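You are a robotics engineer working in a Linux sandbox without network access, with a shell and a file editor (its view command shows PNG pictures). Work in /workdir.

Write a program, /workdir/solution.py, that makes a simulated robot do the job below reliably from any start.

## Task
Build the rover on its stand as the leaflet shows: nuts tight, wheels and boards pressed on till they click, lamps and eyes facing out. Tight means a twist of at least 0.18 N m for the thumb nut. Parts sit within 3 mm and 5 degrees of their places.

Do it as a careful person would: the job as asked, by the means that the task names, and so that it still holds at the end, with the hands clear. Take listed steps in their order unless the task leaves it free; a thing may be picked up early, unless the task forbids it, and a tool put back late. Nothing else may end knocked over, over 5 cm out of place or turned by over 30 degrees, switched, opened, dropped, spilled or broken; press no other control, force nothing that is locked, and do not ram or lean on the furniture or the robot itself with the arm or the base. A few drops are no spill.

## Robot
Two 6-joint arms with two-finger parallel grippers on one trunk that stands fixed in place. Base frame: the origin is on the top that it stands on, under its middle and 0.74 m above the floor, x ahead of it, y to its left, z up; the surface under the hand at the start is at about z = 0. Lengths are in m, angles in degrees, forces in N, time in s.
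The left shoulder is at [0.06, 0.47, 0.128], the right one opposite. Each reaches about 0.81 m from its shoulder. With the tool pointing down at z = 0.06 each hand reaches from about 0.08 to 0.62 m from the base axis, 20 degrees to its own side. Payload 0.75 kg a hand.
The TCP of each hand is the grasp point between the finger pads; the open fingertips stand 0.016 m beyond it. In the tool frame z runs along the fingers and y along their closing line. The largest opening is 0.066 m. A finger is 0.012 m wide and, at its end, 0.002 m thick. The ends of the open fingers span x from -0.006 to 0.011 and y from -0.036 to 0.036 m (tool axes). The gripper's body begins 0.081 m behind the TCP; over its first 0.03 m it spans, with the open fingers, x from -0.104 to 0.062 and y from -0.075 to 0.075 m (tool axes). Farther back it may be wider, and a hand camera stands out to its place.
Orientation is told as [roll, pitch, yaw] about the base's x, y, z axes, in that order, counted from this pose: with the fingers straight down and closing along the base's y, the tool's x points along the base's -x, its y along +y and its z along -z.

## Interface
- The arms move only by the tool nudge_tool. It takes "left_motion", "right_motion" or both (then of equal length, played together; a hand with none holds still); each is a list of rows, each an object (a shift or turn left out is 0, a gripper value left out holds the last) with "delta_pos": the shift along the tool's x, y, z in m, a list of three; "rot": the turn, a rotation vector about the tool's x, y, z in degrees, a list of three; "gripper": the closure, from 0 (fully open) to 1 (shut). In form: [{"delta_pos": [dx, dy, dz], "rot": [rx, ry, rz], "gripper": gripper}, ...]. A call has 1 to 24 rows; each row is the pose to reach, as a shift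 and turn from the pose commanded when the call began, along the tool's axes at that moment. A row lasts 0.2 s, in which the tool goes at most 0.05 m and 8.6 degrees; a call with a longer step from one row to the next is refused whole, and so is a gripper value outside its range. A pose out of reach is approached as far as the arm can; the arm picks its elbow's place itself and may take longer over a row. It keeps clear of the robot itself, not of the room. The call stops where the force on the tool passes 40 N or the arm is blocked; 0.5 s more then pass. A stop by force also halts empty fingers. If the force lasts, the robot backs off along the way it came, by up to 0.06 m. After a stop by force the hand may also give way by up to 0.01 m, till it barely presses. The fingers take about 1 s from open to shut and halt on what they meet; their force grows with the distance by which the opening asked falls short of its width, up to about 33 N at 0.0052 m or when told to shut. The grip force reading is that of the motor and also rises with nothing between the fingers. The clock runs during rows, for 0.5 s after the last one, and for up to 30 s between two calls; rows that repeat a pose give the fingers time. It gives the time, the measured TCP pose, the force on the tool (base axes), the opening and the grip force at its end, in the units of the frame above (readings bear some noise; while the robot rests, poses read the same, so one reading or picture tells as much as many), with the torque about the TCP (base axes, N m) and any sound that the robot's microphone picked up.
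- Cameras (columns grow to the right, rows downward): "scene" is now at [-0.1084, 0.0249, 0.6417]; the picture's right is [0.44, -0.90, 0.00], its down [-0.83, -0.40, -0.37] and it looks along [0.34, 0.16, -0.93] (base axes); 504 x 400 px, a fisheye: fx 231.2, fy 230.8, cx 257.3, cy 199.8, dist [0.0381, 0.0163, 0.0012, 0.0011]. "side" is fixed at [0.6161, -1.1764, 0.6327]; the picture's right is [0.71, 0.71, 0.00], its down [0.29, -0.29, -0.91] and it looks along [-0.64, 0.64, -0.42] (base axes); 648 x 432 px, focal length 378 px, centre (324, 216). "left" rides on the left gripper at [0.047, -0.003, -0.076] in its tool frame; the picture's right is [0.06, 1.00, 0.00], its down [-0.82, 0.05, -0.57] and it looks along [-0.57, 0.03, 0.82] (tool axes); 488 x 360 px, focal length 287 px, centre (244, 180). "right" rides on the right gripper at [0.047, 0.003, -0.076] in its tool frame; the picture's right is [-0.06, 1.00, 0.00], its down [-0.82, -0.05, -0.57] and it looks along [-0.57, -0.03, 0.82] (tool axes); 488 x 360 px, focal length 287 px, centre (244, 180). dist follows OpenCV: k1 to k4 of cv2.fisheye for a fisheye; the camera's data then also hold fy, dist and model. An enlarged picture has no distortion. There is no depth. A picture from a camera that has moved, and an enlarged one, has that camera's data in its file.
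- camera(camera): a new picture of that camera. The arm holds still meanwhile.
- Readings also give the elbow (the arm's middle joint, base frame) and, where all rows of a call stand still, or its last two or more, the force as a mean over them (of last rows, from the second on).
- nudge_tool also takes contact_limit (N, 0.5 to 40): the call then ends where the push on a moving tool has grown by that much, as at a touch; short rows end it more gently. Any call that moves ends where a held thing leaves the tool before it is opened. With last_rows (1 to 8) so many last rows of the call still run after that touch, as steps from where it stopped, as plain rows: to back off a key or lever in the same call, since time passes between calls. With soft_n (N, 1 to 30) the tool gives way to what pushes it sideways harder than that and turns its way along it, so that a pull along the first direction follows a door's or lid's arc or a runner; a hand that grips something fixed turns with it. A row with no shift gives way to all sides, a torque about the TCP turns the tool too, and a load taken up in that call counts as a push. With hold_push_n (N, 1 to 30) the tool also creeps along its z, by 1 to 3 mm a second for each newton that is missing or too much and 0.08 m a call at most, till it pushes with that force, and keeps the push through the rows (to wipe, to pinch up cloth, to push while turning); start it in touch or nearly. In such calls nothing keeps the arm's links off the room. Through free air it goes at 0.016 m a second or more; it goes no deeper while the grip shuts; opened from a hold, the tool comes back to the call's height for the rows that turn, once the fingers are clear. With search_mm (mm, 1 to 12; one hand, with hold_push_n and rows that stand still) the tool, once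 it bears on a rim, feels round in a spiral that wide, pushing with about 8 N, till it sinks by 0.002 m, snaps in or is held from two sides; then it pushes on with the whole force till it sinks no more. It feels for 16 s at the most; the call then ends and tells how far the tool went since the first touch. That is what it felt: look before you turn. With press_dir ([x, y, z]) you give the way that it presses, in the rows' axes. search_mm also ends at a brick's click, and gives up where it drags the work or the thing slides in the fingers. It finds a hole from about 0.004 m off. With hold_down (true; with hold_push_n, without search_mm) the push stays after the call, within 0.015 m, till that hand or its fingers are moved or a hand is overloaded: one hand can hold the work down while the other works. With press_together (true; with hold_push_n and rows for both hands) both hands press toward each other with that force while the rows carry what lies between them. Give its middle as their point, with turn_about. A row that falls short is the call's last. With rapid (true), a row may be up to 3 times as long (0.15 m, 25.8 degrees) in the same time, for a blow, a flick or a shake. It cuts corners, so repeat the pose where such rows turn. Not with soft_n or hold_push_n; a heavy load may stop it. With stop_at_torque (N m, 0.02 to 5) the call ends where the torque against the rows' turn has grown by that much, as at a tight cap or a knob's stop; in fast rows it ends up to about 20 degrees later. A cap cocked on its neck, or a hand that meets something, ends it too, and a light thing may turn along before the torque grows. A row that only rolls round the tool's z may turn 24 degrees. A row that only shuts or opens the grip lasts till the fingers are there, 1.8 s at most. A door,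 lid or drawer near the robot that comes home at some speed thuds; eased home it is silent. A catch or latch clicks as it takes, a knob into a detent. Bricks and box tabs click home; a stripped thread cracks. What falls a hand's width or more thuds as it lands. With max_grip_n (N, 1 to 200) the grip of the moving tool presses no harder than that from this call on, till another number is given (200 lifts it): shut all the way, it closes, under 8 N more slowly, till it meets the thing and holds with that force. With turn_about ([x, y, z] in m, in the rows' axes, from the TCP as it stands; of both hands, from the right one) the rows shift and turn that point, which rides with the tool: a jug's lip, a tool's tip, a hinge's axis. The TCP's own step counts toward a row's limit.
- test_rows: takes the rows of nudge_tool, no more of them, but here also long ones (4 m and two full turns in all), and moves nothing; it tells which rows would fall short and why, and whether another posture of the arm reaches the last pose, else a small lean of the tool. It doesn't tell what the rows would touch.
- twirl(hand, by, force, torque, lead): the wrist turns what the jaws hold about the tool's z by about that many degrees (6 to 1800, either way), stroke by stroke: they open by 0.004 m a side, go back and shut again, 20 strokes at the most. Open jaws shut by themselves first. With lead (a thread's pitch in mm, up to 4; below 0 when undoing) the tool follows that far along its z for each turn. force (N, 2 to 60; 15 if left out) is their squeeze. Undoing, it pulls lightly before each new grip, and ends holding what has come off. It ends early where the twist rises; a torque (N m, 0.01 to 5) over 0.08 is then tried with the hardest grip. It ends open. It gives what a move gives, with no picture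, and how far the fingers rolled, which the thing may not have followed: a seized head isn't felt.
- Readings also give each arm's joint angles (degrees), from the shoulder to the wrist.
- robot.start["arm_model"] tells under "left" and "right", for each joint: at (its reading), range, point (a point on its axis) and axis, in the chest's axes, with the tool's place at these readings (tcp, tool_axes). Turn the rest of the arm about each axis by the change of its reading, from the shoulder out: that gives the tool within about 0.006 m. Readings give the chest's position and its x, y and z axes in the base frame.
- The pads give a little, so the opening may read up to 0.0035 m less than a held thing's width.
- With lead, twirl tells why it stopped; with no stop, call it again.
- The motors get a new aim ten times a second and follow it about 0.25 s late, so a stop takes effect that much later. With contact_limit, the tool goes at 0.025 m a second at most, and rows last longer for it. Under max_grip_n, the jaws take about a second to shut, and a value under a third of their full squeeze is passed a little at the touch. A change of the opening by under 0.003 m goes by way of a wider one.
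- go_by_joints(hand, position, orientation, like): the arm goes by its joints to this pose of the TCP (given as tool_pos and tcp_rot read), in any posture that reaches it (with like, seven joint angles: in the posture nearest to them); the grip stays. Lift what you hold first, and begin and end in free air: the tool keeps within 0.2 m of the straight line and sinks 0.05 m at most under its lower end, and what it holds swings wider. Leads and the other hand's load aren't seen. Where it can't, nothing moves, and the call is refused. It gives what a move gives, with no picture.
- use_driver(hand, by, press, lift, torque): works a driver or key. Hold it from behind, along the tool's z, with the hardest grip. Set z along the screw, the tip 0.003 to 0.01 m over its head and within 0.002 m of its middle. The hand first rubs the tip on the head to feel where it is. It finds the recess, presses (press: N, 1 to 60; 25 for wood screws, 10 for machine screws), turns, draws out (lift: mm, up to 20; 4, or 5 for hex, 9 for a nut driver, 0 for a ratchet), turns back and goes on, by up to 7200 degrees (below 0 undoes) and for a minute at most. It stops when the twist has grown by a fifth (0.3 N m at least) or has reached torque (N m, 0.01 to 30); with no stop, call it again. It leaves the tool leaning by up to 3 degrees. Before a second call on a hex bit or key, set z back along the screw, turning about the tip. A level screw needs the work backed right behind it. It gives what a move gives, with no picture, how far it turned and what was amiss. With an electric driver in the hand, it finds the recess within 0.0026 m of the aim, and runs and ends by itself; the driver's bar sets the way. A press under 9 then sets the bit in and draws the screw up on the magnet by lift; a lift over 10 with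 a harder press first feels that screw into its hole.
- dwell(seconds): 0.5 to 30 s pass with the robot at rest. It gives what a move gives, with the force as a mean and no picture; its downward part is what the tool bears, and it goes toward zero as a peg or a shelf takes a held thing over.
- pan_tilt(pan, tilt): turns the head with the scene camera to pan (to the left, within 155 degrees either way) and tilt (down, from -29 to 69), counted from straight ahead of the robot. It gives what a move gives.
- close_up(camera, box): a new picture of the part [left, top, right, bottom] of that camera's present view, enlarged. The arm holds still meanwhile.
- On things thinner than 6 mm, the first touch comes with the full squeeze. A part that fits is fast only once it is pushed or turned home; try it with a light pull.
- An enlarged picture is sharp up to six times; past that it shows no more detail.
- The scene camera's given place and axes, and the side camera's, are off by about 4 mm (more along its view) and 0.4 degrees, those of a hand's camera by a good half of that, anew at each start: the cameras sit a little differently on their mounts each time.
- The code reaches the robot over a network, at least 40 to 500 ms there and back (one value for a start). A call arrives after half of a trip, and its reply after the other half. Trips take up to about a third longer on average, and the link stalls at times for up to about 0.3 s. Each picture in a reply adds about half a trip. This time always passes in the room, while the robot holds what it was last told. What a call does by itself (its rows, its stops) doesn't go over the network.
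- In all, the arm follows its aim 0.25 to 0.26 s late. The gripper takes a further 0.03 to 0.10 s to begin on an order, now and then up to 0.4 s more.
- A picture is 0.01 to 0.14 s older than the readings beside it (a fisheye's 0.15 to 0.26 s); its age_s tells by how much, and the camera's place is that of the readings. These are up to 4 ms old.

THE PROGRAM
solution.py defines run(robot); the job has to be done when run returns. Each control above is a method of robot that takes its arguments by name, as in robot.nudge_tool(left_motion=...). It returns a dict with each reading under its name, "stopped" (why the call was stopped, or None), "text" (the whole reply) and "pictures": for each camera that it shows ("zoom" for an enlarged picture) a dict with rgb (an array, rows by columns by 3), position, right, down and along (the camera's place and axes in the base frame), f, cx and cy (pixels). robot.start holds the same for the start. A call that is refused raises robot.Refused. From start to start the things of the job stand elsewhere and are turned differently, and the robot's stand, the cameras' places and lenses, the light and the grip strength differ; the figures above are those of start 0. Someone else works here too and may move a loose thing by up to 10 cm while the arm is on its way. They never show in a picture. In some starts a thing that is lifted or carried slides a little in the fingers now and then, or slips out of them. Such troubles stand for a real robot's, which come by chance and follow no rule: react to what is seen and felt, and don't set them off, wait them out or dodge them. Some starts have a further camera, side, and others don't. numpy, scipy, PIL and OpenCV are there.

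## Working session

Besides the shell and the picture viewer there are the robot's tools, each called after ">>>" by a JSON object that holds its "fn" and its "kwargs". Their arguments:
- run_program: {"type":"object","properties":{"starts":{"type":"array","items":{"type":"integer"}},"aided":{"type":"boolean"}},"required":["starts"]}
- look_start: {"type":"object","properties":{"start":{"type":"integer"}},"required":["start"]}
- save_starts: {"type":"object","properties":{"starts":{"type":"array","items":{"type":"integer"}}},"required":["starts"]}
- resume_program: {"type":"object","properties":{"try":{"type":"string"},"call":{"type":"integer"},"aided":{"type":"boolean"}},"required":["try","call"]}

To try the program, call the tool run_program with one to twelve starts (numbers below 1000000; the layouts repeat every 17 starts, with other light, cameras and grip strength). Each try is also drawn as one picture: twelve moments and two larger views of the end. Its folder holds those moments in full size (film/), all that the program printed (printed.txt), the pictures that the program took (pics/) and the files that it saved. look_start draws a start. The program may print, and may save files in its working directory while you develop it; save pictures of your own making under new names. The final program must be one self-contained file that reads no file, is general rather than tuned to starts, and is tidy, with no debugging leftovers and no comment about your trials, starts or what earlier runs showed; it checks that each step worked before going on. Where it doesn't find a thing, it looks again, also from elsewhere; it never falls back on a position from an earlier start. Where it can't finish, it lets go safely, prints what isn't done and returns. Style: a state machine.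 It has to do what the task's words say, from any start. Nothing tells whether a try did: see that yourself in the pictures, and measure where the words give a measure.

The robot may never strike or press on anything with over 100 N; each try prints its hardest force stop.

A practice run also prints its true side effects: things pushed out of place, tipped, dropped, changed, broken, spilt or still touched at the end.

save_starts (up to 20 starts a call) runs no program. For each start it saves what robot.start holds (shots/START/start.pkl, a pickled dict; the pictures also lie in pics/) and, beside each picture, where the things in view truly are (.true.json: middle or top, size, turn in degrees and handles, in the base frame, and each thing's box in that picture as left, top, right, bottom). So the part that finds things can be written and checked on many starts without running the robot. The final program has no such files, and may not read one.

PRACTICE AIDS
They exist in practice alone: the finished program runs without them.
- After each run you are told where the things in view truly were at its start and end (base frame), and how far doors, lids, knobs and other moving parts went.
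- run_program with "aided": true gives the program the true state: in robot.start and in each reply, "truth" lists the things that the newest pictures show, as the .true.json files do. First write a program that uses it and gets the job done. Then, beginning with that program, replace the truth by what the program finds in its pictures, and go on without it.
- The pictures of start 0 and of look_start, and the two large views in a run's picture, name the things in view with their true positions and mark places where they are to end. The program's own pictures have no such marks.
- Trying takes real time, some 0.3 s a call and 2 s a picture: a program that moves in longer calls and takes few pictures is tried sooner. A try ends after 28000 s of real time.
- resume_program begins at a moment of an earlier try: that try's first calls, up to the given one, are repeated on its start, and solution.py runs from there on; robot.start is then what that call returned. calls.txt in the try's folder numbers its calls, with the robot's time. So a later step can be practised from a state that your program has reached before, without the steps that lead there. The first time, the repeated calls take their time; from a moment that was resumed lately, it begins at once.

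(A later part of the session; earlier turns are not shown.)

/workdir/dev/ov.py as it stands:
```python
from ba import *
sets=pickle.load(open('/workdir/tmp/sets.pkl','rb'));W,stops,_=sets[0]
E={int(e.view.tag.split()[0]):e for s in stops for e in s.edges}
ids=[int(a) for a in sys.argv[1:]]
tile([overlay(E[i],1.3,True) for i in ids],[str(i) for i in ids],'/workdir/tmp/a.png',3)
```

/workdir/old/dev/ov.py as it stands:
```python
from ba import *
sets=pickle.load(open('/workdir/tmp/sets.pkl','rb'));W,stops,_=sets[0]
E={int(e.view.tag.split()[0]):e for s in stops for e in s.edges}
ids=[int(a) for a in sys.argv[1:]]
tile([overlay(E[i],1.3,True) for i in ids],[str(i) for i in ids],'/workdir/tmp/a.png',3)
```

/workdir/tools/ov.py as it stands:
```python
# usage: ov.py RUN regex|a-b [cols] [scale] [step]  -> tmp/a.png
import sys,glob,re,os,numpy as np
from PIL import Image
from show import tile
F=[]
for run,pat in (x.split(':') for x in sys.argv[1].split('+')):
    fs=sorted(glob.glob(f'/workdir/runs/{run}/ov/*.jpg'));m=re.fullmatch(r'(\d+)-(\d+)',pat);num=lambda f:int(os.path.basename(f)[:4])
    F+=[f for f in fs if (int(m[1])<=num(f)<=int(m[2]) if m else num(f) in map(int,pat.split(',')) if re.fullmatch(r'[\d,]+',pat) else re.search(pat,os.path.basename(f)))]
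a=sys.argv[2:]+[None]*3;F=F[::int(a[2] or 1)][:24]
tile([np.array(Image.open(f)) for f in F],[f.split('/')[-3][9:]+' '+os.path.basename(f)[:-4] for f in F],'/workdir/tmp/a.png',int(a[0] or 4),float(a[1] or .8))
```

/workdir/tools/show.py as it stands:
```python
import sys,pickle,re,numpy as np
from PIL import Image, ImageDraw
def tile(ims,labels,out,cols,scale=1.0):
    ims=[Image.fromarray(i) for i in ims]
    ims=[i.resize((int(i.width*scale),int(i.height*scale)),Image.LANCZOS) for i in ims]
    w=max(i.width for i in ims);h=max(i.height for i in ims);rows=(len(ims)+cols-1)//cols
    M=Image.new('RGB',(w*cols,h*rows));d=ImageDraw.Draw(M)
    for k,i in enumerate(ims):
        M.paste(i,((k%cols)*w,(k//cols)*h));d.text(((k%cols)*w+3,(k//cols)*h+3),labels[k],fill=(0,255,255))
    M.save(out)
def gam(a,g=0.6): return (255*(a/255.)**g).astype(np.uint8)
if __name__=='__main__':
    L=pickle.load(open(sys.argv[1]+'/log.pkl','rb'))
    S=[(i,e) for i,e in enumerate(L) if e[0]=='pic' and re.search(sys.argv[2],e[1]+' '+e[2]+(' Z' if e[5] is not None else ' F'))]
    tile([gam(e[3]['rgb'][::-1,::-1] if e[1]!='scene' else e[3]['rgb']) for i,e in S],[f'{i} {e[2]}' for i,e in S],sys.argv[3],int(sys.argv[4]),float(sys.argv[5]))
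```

>>> {"fn": "resume_program", "kwargs": {"try": "034_start123", "call": 28}}

```text
start 123: the program ran to its end; ended at 542 s after 417 calls; force stops 0; side effects: kit wheel0 is still touched; picture: runs/037_start123/film.png
truly, at the start (base frame, m): build stand middle [0.157, -0.038, 0.02], turned -59.0 degrees; rover chassis middle [0.168, 0.292, 0.04], turned -85.0 degrees; battery pack middle [0.024, 0.296, 0.019], turned -85.0 degrees; rover deck middle [0.176, 0.19, 0.019], turned -85.0 degrees; range finder middle [0.068, -0.327, 0.018], turned -84.0 degrees; drive motor middle [0.221, -0.26, 0.015], turned 6.0 degrees; deck spacer middle [0.007, 0.216, 0.021], turned -85.0 degrees; light bar middle [0.012, -0.232, 0.013], turned -174.0 degrees; drive motor middle [0.215, -0.198, 0.015], turned 6.0 degrees; deck spacer middle [0.012, 0.164, 0.021], turned -85.0 degrees; light bar middle [0.02, -0.322, 0.013], turned -174.0 degrees; drive wheel middle [0.137, -0.337, 0.034], turned 6.0 degrees; drive wheel middle [0.227, -0.329, 0.034], turned 5.0 degrees; thumb nut middle [0.055, 0.221, 0.011], turned -85.0 degrees; thumb nut middle [0.06, 0.169, 0.011], turned -85.0 degrees; computer module middle [0.127, -0.197, 0.012], turned -84.0 degrees
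truly, at the end (base frame, m): build stand middle [0.093, -0.083, 0.02], turned -74.0 degrees; rover chassis middle [0.096, -0.083, 0.049], turned -73.0 degrees; battery pack middle [0.024, 0.296, 0.019], turned -85.0 degrees; rover deck middle [0.176, 0.19, 0.019], turned -85.0 degrees; range finder middle [0.068, -0.33, 0.018], turned -85.0 degrees; drive motor middle [0.09, -0.046, 0.045], turned 17.0 degrees; deck spacer middle [0.007, 0.216, 0.021], turned -85.0 degrees; light bar middle [0.011, -0.235, 0.013], turned -175.0 degrees; drive motor middle [0.112, -0.115, 0.045], turned 17.0 degrees; deck spacer middle [0.012, 0.164, 0.021], turned -85.0 degrees; light bar middle [0.019, -0.324, 0.013], turned -175.0 degrees; drive wheel middle [0.136, -0.34, 0.044], turned 5.0 degrees; drive wheel middle [0.097, -0.138, 0.045], turned 17.0 degrees; thumb nut middle [0.055, 0.221, 0.011], turned -85.0 degrees; thumb nut middle [0.06, 0.169, 0.011], turned -85.0 degrees; computer module middle [0.127, -0.2, 0.012], turned -85.0 degrees
Heard at the right wheel: snap.
Setback (press, left wheel): it does not click
Setback (lower, left wheel): out of reach
Setback (lower, left wheel): out of reach
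Setback (insert, left wheel): out of reach
Setback (insert, left wheel): out of reach
Setback (insert, left wheel): out of reach
FAILED retreat left wheel SystemError('stop')
real 743 left 14
```

```bash
cd /workdir; cat tools/b.py | head -20; grep -n "==\|!!\|refind" runs/037_start123/log.txt | cut -c1-170 | awk 'NR<14 || NR>45'; echo; sed -n '/== make_room/,/refind/p' runs/037_start123/log.txt | cut -c1-170
```

```text
# brief log: only the chosen part fit of each look. b.py RUN a b
import sys,re
a,b=int(sys.argv[2]),int(sys.argv[3]);H=[0,.05,.05,.05,.12,.12,.12,.12,.3];fits=[]
def z(s): return re.sub(r'\s+',' ',re.sub(r'(?<![\d.])(-?)0\.(\d)',r'\1.\2',s.replace('-0. ','0 ').replace('-0.]','0]').replace('. ',' ').replace('.]',']'))).replace('[ ','[').replace(' ]',']')
def flush():
    if fits: i=max(range(len(fits)),key=lambda i:fits[i][0]-H[min(i,8)]);print(z(fits[i][1]),f'g{i}' if i else '');fits.clear()
for l in open(f'/workdir/runs/{sys.argv[1]}/log.txt'):
    m=re.match(r' *(\d+) +\d+ (.*)',l)
    if not m or not a<=int(m[1])<=b: continue
    n,x=m.groups();f=re.match(r'fit#\d+ (pads|middle) (\[.*?\]) m (\S+)/(\d+)(.*)',x)
    if f: fits.append((float(f[3]),f'{n} m{f[3]}/{f[4]}'+(f[5].replace(' | seat ',' s').replace('hold ','h') if f[5].strip() else ' d'+f[2])));continue
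    flush()
    if x.startswith('fit#'):
        f=re.match(r'fit#\d+ (.*?) (\[.*?\]) m (\S+)/(\d+)',x)
        if float(f[3])>.6 and max(abs(float(v)) for v in f[2][1:-1].split())<1.5: continue
        x=f'{f[1]} {f[2]} m{f[3]}/{f[4]}'
    x=re.sub(r'move . to \[ *\S+ +\S+ +(\S+)\] miss \[ *(\S+ +\S+ +\S+).*?\]',r'mv z\1 [\2]',x);x=re.sub(r' went.*(?= F)| went.*','',x).replace('nudge_tool ','')
    if len(sys.argv)<5 or not re.search(sys.argv[4],x): print(n,z(x)[:150])
flush()
3:  13     43 == choose chassis 
4:  15     43 == acquaint chassis 
7:  17     52 == choose chassis 
8:  19     52 == acquaint chassis 
13:  25     61 == make_room chassis 
25:  48     91 refind stand [ 85.5 -82.9 0. ] 16.0
26:  48     91 == choose chassis 
27:  50     91 == acquaint chassis 
32:  57    105 == choose chassis 
33:  59    105 == approach chassis l yaw 5>16 tilt 0 w 41 lower
38:  61    111 == take chassis 
48:  67    120 == bring chassis 
62:  71    128 == insert chassis 
332: 246    311 == approach left wheel r yaw -84>-73 tilt 30 w 59.6 press
336: 249    321 == take left wheel 
346: 256    332 == bring left wheel 
355: 261    339 == insert left wheel 
380: 274    355 == press left wheel 
468: 305    404 !! trouble Trouble it does not click
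469: 305    404 == retreat left wheel 
471: 307    408 == bring left wheel 
477: 312    415 == insert left wheel 
485: 320    423 == lower left wheel 
487: 321    425 !! trouble Stopped out of reach
488: 321    425 == retreat left wheel 
492: 331    434 refind electronics tray [ 119.7 -195.4 -0. ] 5.6
493: 331    434 == bring left wheel 
499: 336    443 == insert left wheel 
512: 350    461 == lower left wheel 
514: 351    463 !! trouble Stopped out of reach
515: 351    463 == retreat left wheel 
519: 361    471 refind electronics tray [ 119.7 -195.4 -0. ] 5.6
520: 361    471 == bring left wheel 
526: 366    481 == insert left wheel 
534: 373    489 !! trouble Stopped out of reach
535: 373    489 == retreat left wheel 
539: 383    497 refind electronics tray [ 119.7 -195.4 -0. ] 5.6
540: 383    497 == bring left wheel 
546: 388    507 == insert left wheel 
553: 394    514 !! trouble Stopped out of reach
554: 394    514 == retreat left wheel 
558: 404    522 refind electronics tray [ 119.7 -195.4 -0. ] 5.6
559: 404    522 == bring left wheel 
565: 409    531 == insert left wheel 
571: 414    538 !! trouble Stopped out of reach
572: 414    538 == retreat left wheel 
573: 414    538 !! SystemError('stop')

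  25     61 == make_room chassis 
  30     66 move l to [ 87. -51. 48.] miss [ 1.5 -0.7 -2.7 0.3 -0.1 0.2] F [ 1. -4. 3.]
  31     66 fit#4 left hand [ 0.2 -0. -0.5 0. 0.4 -0. ] m 0.63/130 
  32     68 move l to [ 87. -51. 18.] miss [ 1.6 -0.2 -0.1 -0. 0. 0.3] F [ 1. -2. 3.]
  33     70 move l to [ 87. -51. 18.] miss [ 2.2 0.7 -1.6 0.2 -0.3 -0. ] F [-1. 8. 0.]
  34     71 move l to [ 87. -51. 18.] miss [ 0.9 0.7 -0.6 0.3 -0.3 0. ] F [-0. 4. -4.]
  35     73 grip 0 -> 47.8 32.7 went [-1.3 -0.8 0.1 -0.2 0.3 -0. ]
  37     80 move l to [128. -74. 18.] miss [-13.3 3.6 -4.9 0.7 0.3 -0.7] F [-6. 15. 0.]
  39     82 grip 66.0 -> 65.8 0.1 went [-0.2 -0.3 0.2 -0.1 -0. 0. ]
  40     85 move l to [122. -73. 41.] miss [-0.3 -0.7 -1.7 0.1 -0.1 -0.2] F [ 0. -2. -6.]
  41     90 move l to [340. 380. 190.] miss [ 1. -0.5 1.1 -0.2 -0.3 0.3] F [ 9. -3. 1.]
  48     91 fit#5 stand [ 0.7 2.2 0. -0. -0. -1.4] m 0.96/154 
  48     91 refind stand [ 85.5 -82.9 0. ] 16.0
```

View /workdir/runs/037_start123/film.png

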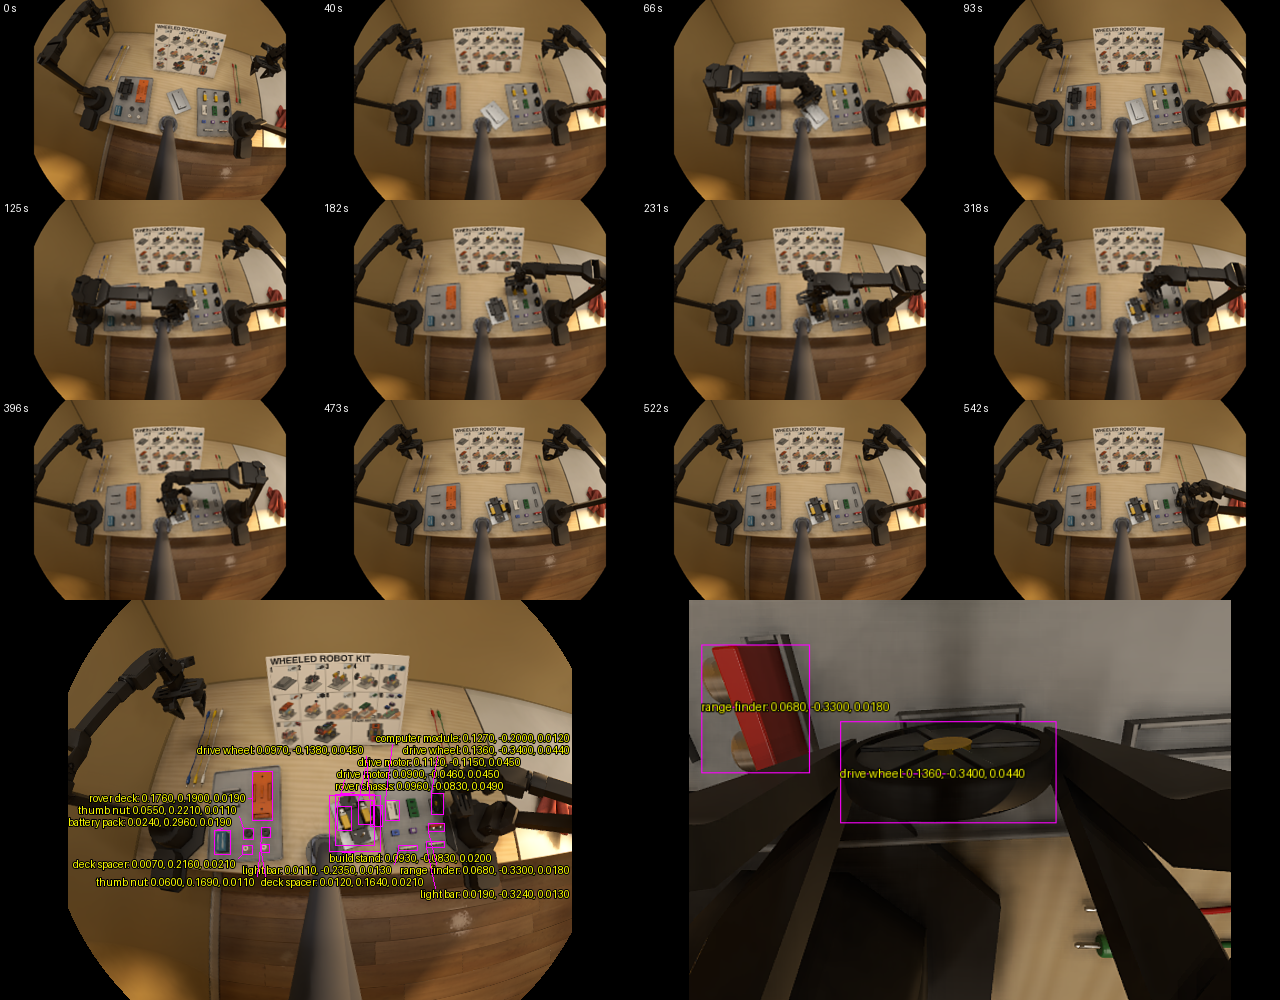

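```bash
cd /workdir; cat src/g_leaflet.py src/h_planner.py
```

```text
# ---------------------------------------------------------------- the leaflet

@dataclass
class Grip:
    """A way to hold a part: the pads meet it at `point`, `width` apart, with the hand turned
    by `yaw`, leaning sideways by `bank`, and the fingertips `depth` beyond the point. Grips of low `cost` are
    preferred; `back_cost` is added when the hand is turned half round, so that its camera sees the other side."""

    point: tuple
    yaw: float
    width: float
    depth: float
    cost: float = 0.0
    back_cost: float = 0.0
    bank: float = 0.0


@dataclass(eq=False)
class Step:
    """`part` goes to `seat` on `base`, along `way` in the base's axes. It first meets its
    lead-in `entry` before it is home; `finish` names the state that takes it from there."""

    part: str
    base: str
    seat: np.ndarray
    entry: float
    grips: tuple
    finish: str = 'lower'
    likes: tuple = (np.eye(4),)  # turns that leave the part as it is
    way: tuple = (0, 0, -1)
    presses: tuple = (5, 9, 13)  # how far beyond home the hand aims, which sets the force

    @property
    def is_round(self):
        return len(self.likes) > 2


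EIGHTHS = tuple(turn(z=angle) for angle in range(0, 360, 45))
SPACER_LIKES = EIGHTHS + tuple(pivot(SPACER.middle, (180, 0, 0)) @ like for like in EIGHTHS)
WHEEL_LIKES = tuple(turn(y=angle) for angle in range(0, 360, 30))
MOTOR_GRIPS = (Grip((-1, 0, 16), 0, 18.8, 4.5), Grip((-0.15, 0, 14), 90, 63.5, 4.5, 6))
WHEEL_GRIPS = tuple(Grip((0, 0, 0), 90, 59.6, 9, bank=bank) for bank in (0, 15, -15, 30, -30))
SPACER_GRIPS = tuple(Grip((0, 0, 20), yaw, 15.9, 7) for yaw in (0, 45, 90, 135))
BATTERY_GRIPS = (Grip((0, 0, 20), 90, 57.4, 5), Grip((0, 0, 26), 0, 33.6, 2.5, 3))
NUT_GRIPS = (Grip((-0.8, 0, 10), 0, 25.2, 4),)
COMPUTER_GRIPS = (Grip((0, 0, 8), 0, 29.6, 2.5), Grip((0, 0, 6), 90, 59.6, 3.5, 3))
GREEN_BOARD_GRIPS = (Grip((0, 0, 5), 0, 29.6, 3), Grip((0, 0, 6), 90, 60, 3, 3))
SMALL_BOARD_GRIPS = (Grip((0, 0, 6), 0, 21.7, 3.5), Grip((0, 0, 6), 90, 15.7, 3.5, 3))
BAR_GRIPS = (Grip((-1.5, 0, 13), 0, 51.6, 4, back_cost=1.5), Grip((0, 0, 13), 90, 6.3, 4, 3))
FINDER_GRIPS = (Grip((0, 0, 14), 0, 43.8, 5), Grip((-3.5, 12, 18), 90, 15, 3, 3))

LEAFLET = (
    Step('chassis', 'stand', shift(z=31), 8, (Grip((-8, 0, 12), 0, 41, 6),)),
    Step('right motor', 'chassis', shift(9, -30, 3), 15.2, MOTOR_GRIPS),
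    Step('left motor', 'chassis', shift(9, 30, 3), 15.2, MOTOR_GRIPS),
    Step('right wheel', 'right motor', shift(-21, -27, 11.2), 7.3, WHEEL_GRIPS, 'press',
         WHEEL_LIKES, (0, 1, 0), (1.5, 3, 4.5)),
    Step('left wheel', 'left motor', shift(-21, 27, 11.2) @ turn(z=180), 7.3, WHEEL_GRIPS, 'press',
         WHEEL_LIKES, (0, -1, 0), (1.5, 3, 4.5)),
    Step('rear spacer', 'chassis', shift(54, 0, 3), 48, SPACER_GRIPS, likes=SPACER_LIKES),
    Step('front spacer', 'chassis', shift(-54, 0, 3), 48, SPACER_GRIPS, likes=SPACER_LIKES),
    Step('battery', 'chassis', shift(z=3), 15.2, BATTERY_GRIPS, likes=EIGHTHS[::4]),
    Step('deck', 'chassis', shift(z=37.6), 13.5, (Grip((-5, 0, 4), 0, 59.8, 5),)),
    Step('rear nut', 'chassis', shift(54, 0, 40.6), 11, NUT_GRIPS, 'screw', EIGHTHS),
    Step('front nut', 'chassis', shift(-54, 0, 40.6), 11, NUT_GRIPS, 'screw', EIGHTHS),
    Step('computer', 'deck', shift(z=3.4), 5.4, COMPUTER_GRIPS, 'press'),
    Step('green board', 'computer', shift(-0.3, 0, 11), 4.3, GREEN_BOARD_GRIPS, 'press'),
    Step('purple board', 'green board', shift(18.3, 0, 9.8), 4.9, SMALL_BOARD_GRIPS, 'press', presses=(1.5, 4, 8)),
    Step('blue board', 'green board', shift(-17.7, 0, 9.8), 4.9, SMALL_BOARD_GRIPS, 'press', presses=(1.5, 4, 8)),
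    Step('left light bar', 'deck', shift(0, 24.3, 3) @ turn(z=-90), 4.6, BAR_GRIPS),
    Step('right light bar', 'deck', shift(0, -24.3, 3) @ turn(z=90), 4.6, BAR_GRIPS),
    Step('range finder', 'deck', shift(-76, 0, 3), 6.7, FINDER_GRIPS),
)


# ---------------------------------------------------------------- planning

@dataclass
class Plan:
    """How a step is done: by which arm, with the hand at `hold` in the part's frame, after
    that frame is renamed by the turn `like`."""

    step: Step
    arm: Arm
    width: float
    hold: np.ndarray
    like: np.ndarray

    def resembles(self, other):
        return self.arm is other.arm and norm(untwist(inv(self.hold) @ other.hold)) < 10


class Planner:
    """Finds an arm and a grip that take a part to its seat, or else to a better place.
    A grip that is twice among the `failed` plans is not tried again."""

    TAKING_GAP, LEAVING_GAP = 16.0, 7.0  # how much wider than a part the fingers stand
    SPOTS = list(product((110, 170, 230), range(-240, 241, 60)))  # where a part may be set down

    def __init__(self, bench, step, arms=(), failed=()):
        self.bench, self.step, self.part = bench, step, bench.named[step.part]
        self.arms, self.failed, self.likes, self.answers = arms, failed, step.likes, {}
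        self.rests, self.least_room = self.part.shape.resting_poses(), 0.7

    def plan(self):
        """The simplest plan. In a corner, the fingers may graze what lies beside the part."""
        plan = self.direct() or next(self.detours(), None)
        self.least_room = -1.5
        return plan or self.direct() or next(self.detours(), None)

    def direct(self):
        """A plan that needs only one grip, with the hand about upright."""
        bench, step, part = self.bench, self.step, self.part
        if bench.is_entered(step):
            part.pose, self.likes = rigid(bench.seat(step)[:3, :3], part.pose[:3, 3]), step.likes[:1]
        return next(self.transfers(part.pose, [step], 32), None)

    def detours(self):
        """Plans that set the part down more upright, that lean the hand far, or that just carry it into the open."""
        pose, here, loose = self.part.pose, self.part.middle[:2], not self.bench.is_entered(self.step)
        if loose:
            relays = [self.setting_down(self.bench.packed(self.part)),
                      *self.relays(self.better_rests(pose), [here, *self.SPOTS])]
            yield from self.transfers(pose, relays, 55 if self.askew(pose) > 25 else 32)
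        yield from self.transfers(pose, [self.step], 55)
        if loose and self.askew(pose) > 25:
            rests = [rest for rest in self.rests
                     if any(dot(rest[2, :3], (pose @ like)[2, :3]) > 0.7 for like in self.likes)]
            yield from self.transfers(pose, self.relays(rests, self.SPOTS), 55)

    def holds(self):
        """Each cost, width and hold. A steep hold takes the part at half height."""
        for grip, spin, tilt in product(self.step.grips, (0, 180), np.arange(-180, 180, 7.5)):
            steep = abs(tilt) > 32
            point = (*grip.point[:2], self.part.shape.middle[2]) if steep else grip.point
            for rank, depth in enumerate((grip.depth, 0, -2.5) if steep else [grip.depth]):
                hold = shift(*point) @ turn(z=grip.yaw + spin) @ turn(x=grip.bank) @ turn(y=tilt) @ shift(z=-depth)
                yield grip.cost + grip.back_cost * bool(spin) + 2 * rank, grip.width, hold

    def transfers(self, pose, steps, most_lean):
        """The plans that work for any of these steps from a pose, the easiest first."""
        def effort(hands):
            way = np.linalg.norm((hands - firsts)[:, :2, 3], axis=1)
            return np.where(lean(hands) < most_lean, lean(hands) / 10 + np.abs(heading(hands)) / 90 + way / 100, np.inf)

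        grasps = [(cost + lean(like) / 30, width, hold, like) for like, (cost, width, hold)
                  in product(self.likes, self.holds()) if lean(pose @ like @ hold) < most_lean]
        if not grasps or not steps:
            return
        costs, _, holds, likes = map(np.array, zip(*grasps))
        firsts = pose @ likes @ holds
        costs = costs + effort(firsts) + [effort(self.bench.seat(step) @ holds) for step in steps]
        order = np.unravel_index(np.argsort(costs, axis=None, kind='stable')[:np.isfinite(costs).sum()], costs.shape)
        for arm in sorted(self.arms, key=lambda arm: arm.distance(pose)):
            usable = np.ones(len(grasps), bool)
            for step, grasp in zip(*order):
                if usable[grasp]:
                    plan = Plan(steps[step], arm, *grasps[grasp][1:])
                    usable[grasp] = self.can_take(plan, firsts[grasp])
                    if usable[grasp] and self.can_put(plan):
                        usable[grasp] = self.ask(Arm.clears_body, arm, firsts[grasp])
                        if usable[grasp]:
                            yield plan

    def can_take(self, plan, hand):
        return (sum(plan.resembles(other) for other in self.failed) < 2 and self.has_room(plan, hand)
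                and all(self.ask(Arm.reaches, plan.arm, pose) for pose in (hand, shift(z=22) @ hand)))

    def can_put(self, plan):
        step, way = plan.step, self.bench.way(plan.step)
        hand = self.bench.seat(step) @ plan.hold
        hands = hand, shift(*way * -(step.entry + 4)) @ hand
        return ((step.finish != 'screw' or lean(plan.hold) < 1) and self.has_room(plan, hand)
                and all(self.ask(Arm.reaches, plan.arm, pose) for pose in hands)
                and (step is self.step or self.ask(self.helps, self.bench.seat(step)))
                and all(self.ask(Arm.clears_body, plan.arm, pose) for pose in (hands[:1] if way[2] < -0.5 else hands)))

    def ask(self, question, *about):
        """Ask a question about much the same pose only once."""
        key = question, *(tuple((a * [100, 100, 100, 2]).round().ravel()) if np.ndim(a) else a for a in about)
        if key not in self.answers:
            self.answers[key] = question(*about)
        return self.answers[key]

    def has_room(self, plan, hand):
        openings = [min(Arm.OPEN, plan.width + gap) for gap in (self.LEAVING_GAP, 2)]
        return all(self.ask(self.bench.room, plan.arm, hand, opening, self.part) > self.least_room
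                   for opening in openings)

    def helps(self, pose):
        """Whether the part is more upright at a pose, or can from there be set upright or taken to its seat."""
        if self.askew(self.part.pose) > max(25, self.askew(pose) + 10):
            return True
        if self.askew(pose) > 25:
            return any(self.transfers(pose, self.relays(self.better_rests(pose), [pose[:2, 3]]), 55))
        return any(self.transfers(pose, [self.step], 32))

    def askew(self, pose):
        return min(lean(pose @ like) for like in self.likes)

    def better_rests(self, pose):
        return [rest for rest in self.rests if lean(rest) < max(25, self.askew(pose) - 45)]

    def relays(self, rests, spots):
        """The steps that set the part down on free ground, to take it anew."""
        poses = (shift(*spot, self.bench.ground(spot)) @ turn(z=angle) @ rest
                 for spot, rest, angle in product(spots, rests, range(0, 360, 45)))
        return [self.setting_down(pose) for pose in poses if self.bench.is_free(self.part, pose)]

    def setting_down(self, pose):
        site = self.bench.site_near(pose[:3, 3])
        return replace(self.step, base=site.name, seat=inv(site.pose) @ pose, entry=8, finish='lower', way=(0, 0, -1))
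```

```bash
cd /workdir; python3 tools/b.py 037_start123 305 426 | cut -c1-150; grep -n ">>" runs/037_start123/log.txt | tail -3 | cut -c1-500
```

```text
305 m.84/186 s[-5.9 -4.2 2.4 -.8 .4 .4] h[1.4 -.1 -.5 0 -9 .3] 
305 !! trouble Trouble it does not click
305 == retreat left wheel 
307 mv z38 [5.7 4.9 4.6] F [1 -22 10]
307 == bring left wheel 
308 mv z82 [-.6 .5 -.2] F [0 0 5]
310 mv z57 [-1.5 1.2 -.6] F [1 0 4]
312 m.88/201 s[-16.5 -1.8 25.5 0 .1 -.1] h[1.4 0 -.5 0 -9.2 .2] 
312 == insert left wheel 
313 mv z39 [-1.5 1 1.3] F [1 0 4]
315 m.86/201 s[-8.1 -1.3 12.2 -.4 .1 -.1] h[1.4 0 -.5 0 -9.2 .2] 
316 mv z36 [-.6 .3 .8] F [0 0 4]
317 mv z28 [-.1 .6 1.2] F [1 1 4]
320 m.87/170 s[-1.8 0 2.6 -.1 -.1 0] h[1.4 0 -.5 0 -9.1 .2] 
320 == lower left wheel 
321 >> right hand out of reach, approached as far as the arm can: row 3 (row 3: the arm would meet the robot's body; short by .003 m and .0 degrees)
321 !! trouble Stopped out of reach
321 == retreat left wheel 
323 mv z39 [.1 -1 -.5] F [1 2 -7]
324 mv z190 [-1.2 -.5 -1.4] F [-6 -1 -3]
331 electronics tray [-.7 -1.9 0 0 0 -.2] m.88/403
331 refind electronics tray [119.7 -195.4 0] 5.6
331 == bring left wheel 
332 mv z82 [.5 -.2 .3] F [0 0 4]
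334 mv z57 [.8 0 .7] F [1 0 4]
336 m.88/202 s[-15.7 .6 27.1 0 0 0] h[1.4 0 -.7 0 -9.1 .2] 
336 == insert left wheel 
337 mv z39 [-.7 -.3 -.1] F [0 2 4]
339 m.89/202 s[-6.2 -.8 11.4 -.1 0 .1] h[1.4 0 -.7 0 -9.1 .2] 
340 mv z36 [-.7 .3 -.2] F [0 -1 4]
341 mv z36 [-.2 -.1 -.5] F [-2 -1 -2]
342 mv z28 [-.3 0 2.6] F [0 1 4]
345 m.89/193 s[-2.6 .8 5.4 .1 -.1 .1] h[1.4 0 -.7 0 -9 .1] 
346 wiggle 1.8 F [-3 -3 1]
347 mv z28 [.4 0 2.6] F [1 -1 3]
350 m.88/185 s[-1.8 1.2 5.1 .2 -.6 .3] h[1.4 0 -.7 0 -9 .2] 
350 == lower left wheel 
351 >> right hand out of reach, approached as far as the arm can: row 3 (row 3: the arm would meet the robot's body; short by .003 m and .0 degrees)
351 !! trouble Stopped out of reach
351 == retreat left wheel 
353 mv z39 [1.2 -.6 -.7] F [1 2 -6]
354 mv z190 [-.7 1 -1.5] F [-6 -2 -4]
361 refind electronics tray [119.7 -195.4 0] 5.6
361 == bring left wheel 
362 mv z82 [.2 -.2 .5] F [1 -1 4]
364 mv z57 [.2 0 .3] F [0 0 4]
366 m.86/202 s[-15.3 0 26.7 .1 .1 0] h[1.4 0 -.8 0 -9 .2] 
366 == insert left wheel 
367 mv z39 [-.6 .8 .5] F [1 0 5]
369 m.89/202 s[-7.4 -.7 11.5 -.2 .1 .2] h[1.4 0 -.8 0 -9 .2] 
370 mv z36 [.6 -.7 -.1] F [2 1 3]
371 mv z36 [.3 -.7 -.1] F [-3 -3 -3]
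372 mv z36 [-.4 .6 .4] F [0 2 -2]
373 >> right hand out of reach, approached as far as the arm can: row 5 (row 5: the arm would meet the robot's body; short by .003 m and .0 degrees)
373 !! trouble Stopped out of reach
373 == retreat left wheel 
375 mv z39 [.6 .1 0] F [1 1 -6]
376 mv z190 [-.8 .2 -.8] F [-7 -2 -3]
383 refind electronics tray [119.7 -195.4 0] 5.6
383 == bring left wheel 
384 mv z82 [-.7 .8 0] F [1 0 4]
386 mv z57 [-.1 -.3 .8] F [1 0 3]
388 m.84/203 s[-15.7 -.3 27.1 -.3 .1 .3] h[1.3 0 -1.2 0 -8.9 .1] 
388 == insert left wheel 
389 mv z39 [.4 0 -.4] F [0 0 4]
391 m.86/202 s[-6.3 .2 10.8 -.2 .1 .4] h[1.3 0 -1.2 0 -8.9 .1] 
392 mv z36 [-.1 -.8 -.1] F [0 1 4]
393 mv z36 [-.1 -.4 -.2] F [3 5 -1]
394 >> right hand out of reach, approached as far as the arm can: row 4 (row 4: the arm would meet the robot's body; short by .004 m and .0 degrees)
394 !! trouble Stopped out of reach
394 == retreat left wheel 
396 mv z39 [.2 .1 -.9] F [0 1 -8]
397 mv z190 [-.2 0 -1.6] F [-6 -2 -4]
404 refind electronics tray [119.7 -195.4 0] 5.6
404 == bring left wheel 
405 mv z83 [-.4 -.4 -.8] F [0 0 5]
407 mv z57 [-.6 .2 -.5] F [0 0 4]
409 m.83/203 s[-15.4 -.7 26 -.1 -.3 .1] h[1.3 .1 -1.4 0 -8.8 .1] 
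409 == insert left wheel 
410 mv z39 [-.3 .1 -.3] F [2 0 4]
412 m.84/203 s[-6.1 -.5 11 -.5 .2 .1] h[1.3 0 -1.4 0 -8.8 .1] 
413 mv z37 [.1 -.5 0] F [0 0 6]
414 >> right hand out of reach, approached as far as the arm can: row 5 (row 5: the arm would meet the robot's body; short by .004 m and .0 degrees)
414 !! trouble Stopped out of reach
414 == retreat left wheel 
414 !! SystemError('stop')
533: 373    489 >> nudge_tool right hand out of reach, approached as far as the arm can: row 5 (row 5: the arm would meet the robot's body; short by 0.003 m and 0.0 degrees)
552: 394    514 >> nudge_tool right hand out of reach, approached as far as the arm can: row 4 (row 4: the arm would meet the robot's body; short by 0.004 m and 0.0 degrees)
570: 414    538 >> nudge_tool right hand out of reach, approached as far as the arm can: row 5 (row 5: the arm would meet the robot's body; short by 0.004 m and 0.0 degrees)
```

```bash
cd /workdir; ls runs/037_start123/ov | awk -F_ '$1>=320 && $1<=404' | tr '\n' ' ' | sed 's/left-wheel_//g; s/.jpg//g'; cd tools; python3 ov.py '037_start123:337-361' 4 0.65
```

```text
0320_insert 0331_retreat 0333_bring 0335_bring 0336_bring 0338_insert 0339_insert 0344_insert 0345_insert 0349_insert 0350_insert 0361_retreat 0363_bring 0365_bring 0366_bring 0368_insert 0369_insert 0383_retreat 0385_bring 0387_bring 0388_bring 0390_insert 0391_insert 0404_retreat 
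```

View /workdir/tmp/a.png

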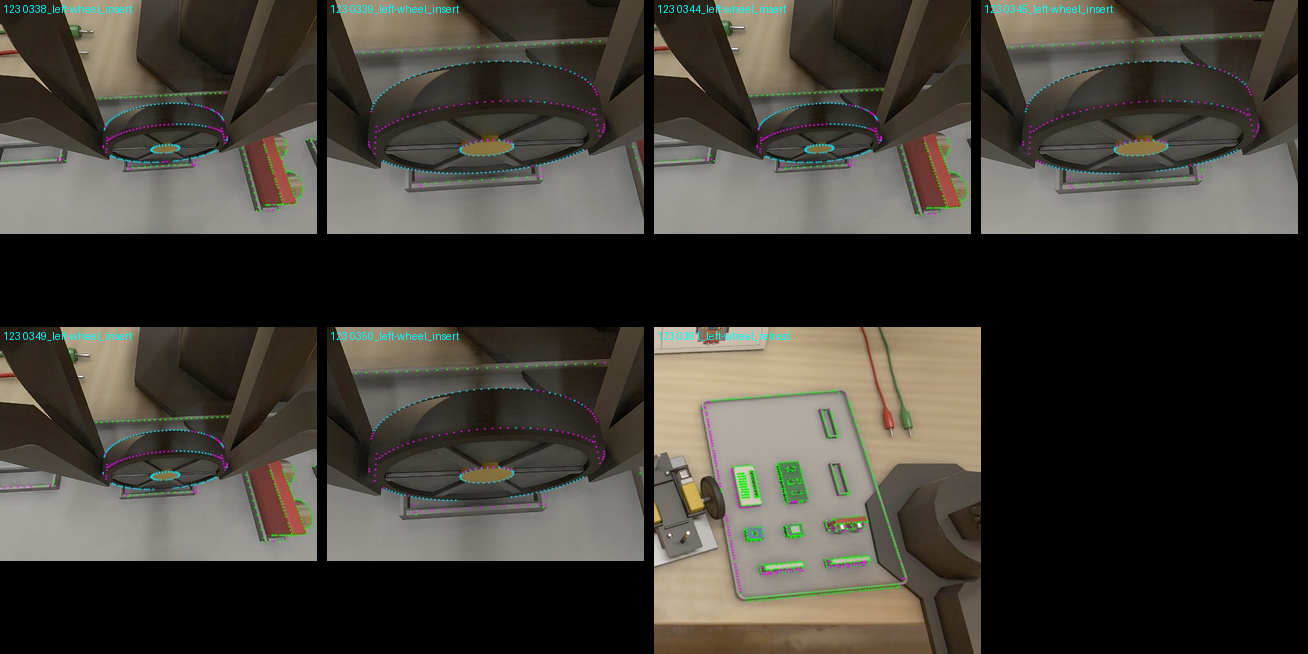

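```bash
cd /workdir; python3 tools/b.py 037_start123 246 305 | cut -c1-130; cd tools; python3 ov.py '037_start123:262-280' 4 0.65
```

```text
246 == approach left wheel r yaw -84>-73 tilt 30 w 59.6 press
247 mv z67 [-.4 -.3 .4] F [-1 0 4]
249 m.97/159 d[0 0 -.1 .1 0 -.2] 
249 == take left wheel 
250 mv z50 [-.8 .1 .3] F [0 1 4]
251 m.96/75 d[.1 .1 0 0 0 0] 
252 mv z25 [.4 .9 0] F [0 0 5]
253 grip 0 -> 58.3 32.8
255 m.84/166 h[-.5 -.1 .2 0 -.4 0] 
256 mv z41 [-.1 -.4 -.3] F [0 1 -6]
256 == bring left wheel 
257 mv z122 [.3 .3 -.1] F [0 2 3]
258 right hand [.5 1.8 -2.2 -.2 -.2 -.4] m.83/127
259 mv z67 [1 1 -.2] F [0 0 3]
261 m.92/200 s[-.9 -11.6 29.5 0 .2 -.2] h[-.5 0 0 0 -.3 0] 
261 == insert left wheel 
262 mv z37 [6.4 1.3 4.6] F [2 -10 11]
264 m.89/193 s[-3.5 -5 2.2 3.4 -.2 3.5] h[1.2 -.1 -1.1 0 -5 .2] g8
265 mv z38 [5 2.4 3.5] F [5 2 4]
266 mv z38 [4.7 2.6 3.3] F [2 -19 12]
267 mv z38 [4.1 2.7 3] F [2 -20 12]
268 mv z38 [3.7 2.9 2.8] F [1 -22 10]
269 mv z38 [3.6 2.9 2.8] F [2 -17 10]
270 mv z38 [3.6 3 2.7] F [1 -23 10]
271 mv z38 [-2.1 3.1 2.6] F [5 6 0]
274 m.87/187 s[-5.5 -3.8 1.5 1.5 .2 1.2] h[1.4 0 -.4 0 -8.2 .3] 
274 == press left wheel 
275 mv z38 [-4.9 4.4 4.6] F [6 14 1]
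278 m.83/188 s[-6.3 -4 2.2 -1.4 .5 -.1] h[1.3 -.1 -.7 0 -8.1 .2] 
279 wiggle 1.2 F [4 3 2]
280 mv z38 [-5.8 4.7 4.5] F [5 10 -2]
283 m.83/189 s[-6.8 -4.4 2.6 -1.3 .8 -.8] h[1.3 -.1 -.7 0 -8.3 .3] 
284 mv z38 [-6.9 4 4.8] F [4 9 -1]
287 m.84/188 s[-6.1 -4.3 3.4 -1.6 1 -.4] h[1.3 -.1 -.6 0 -8.4 .3] 
288 wiggle 1.2 F [3 4 2]
289 mv z38 [-7.5 3.7 4.9] F [6 13 0]
292 m.84/189 s[-6.5 -4.7 3.4 -1.7 1 -.7] h[1.4 -.1 -.6 0 -8.6 .2] 
293 mv z38 [-8.8 3.6 5.3] F [6 12 0]
296 m.82/189 s[-5.9 -4.5 4.3 -1.8 1 -.5] h[1.4 -.1 -.6 0 -8.6 .3] 
297 wiggle 1.2 F [5 4 3]
298 mv z38 [-9.2 2.9 5.1] F [7 19 0]
301 m.81/188 s[-5.6 -3.7 4.1 -1.8 1.2 -.7] h[1.4 -.1 -.6 0 -8.8 .3] 
302 mv z38 [-.5 3.8 4.9] F [0 -14 8]
305 m.84/186 s[-5.9 -4.2 2.4 -.8 .4 .4] h[1.4 -.1 -.5 0 -9 .3] 
305 !! trouble Trouble it does not click
305 == retreat left wheel 
```

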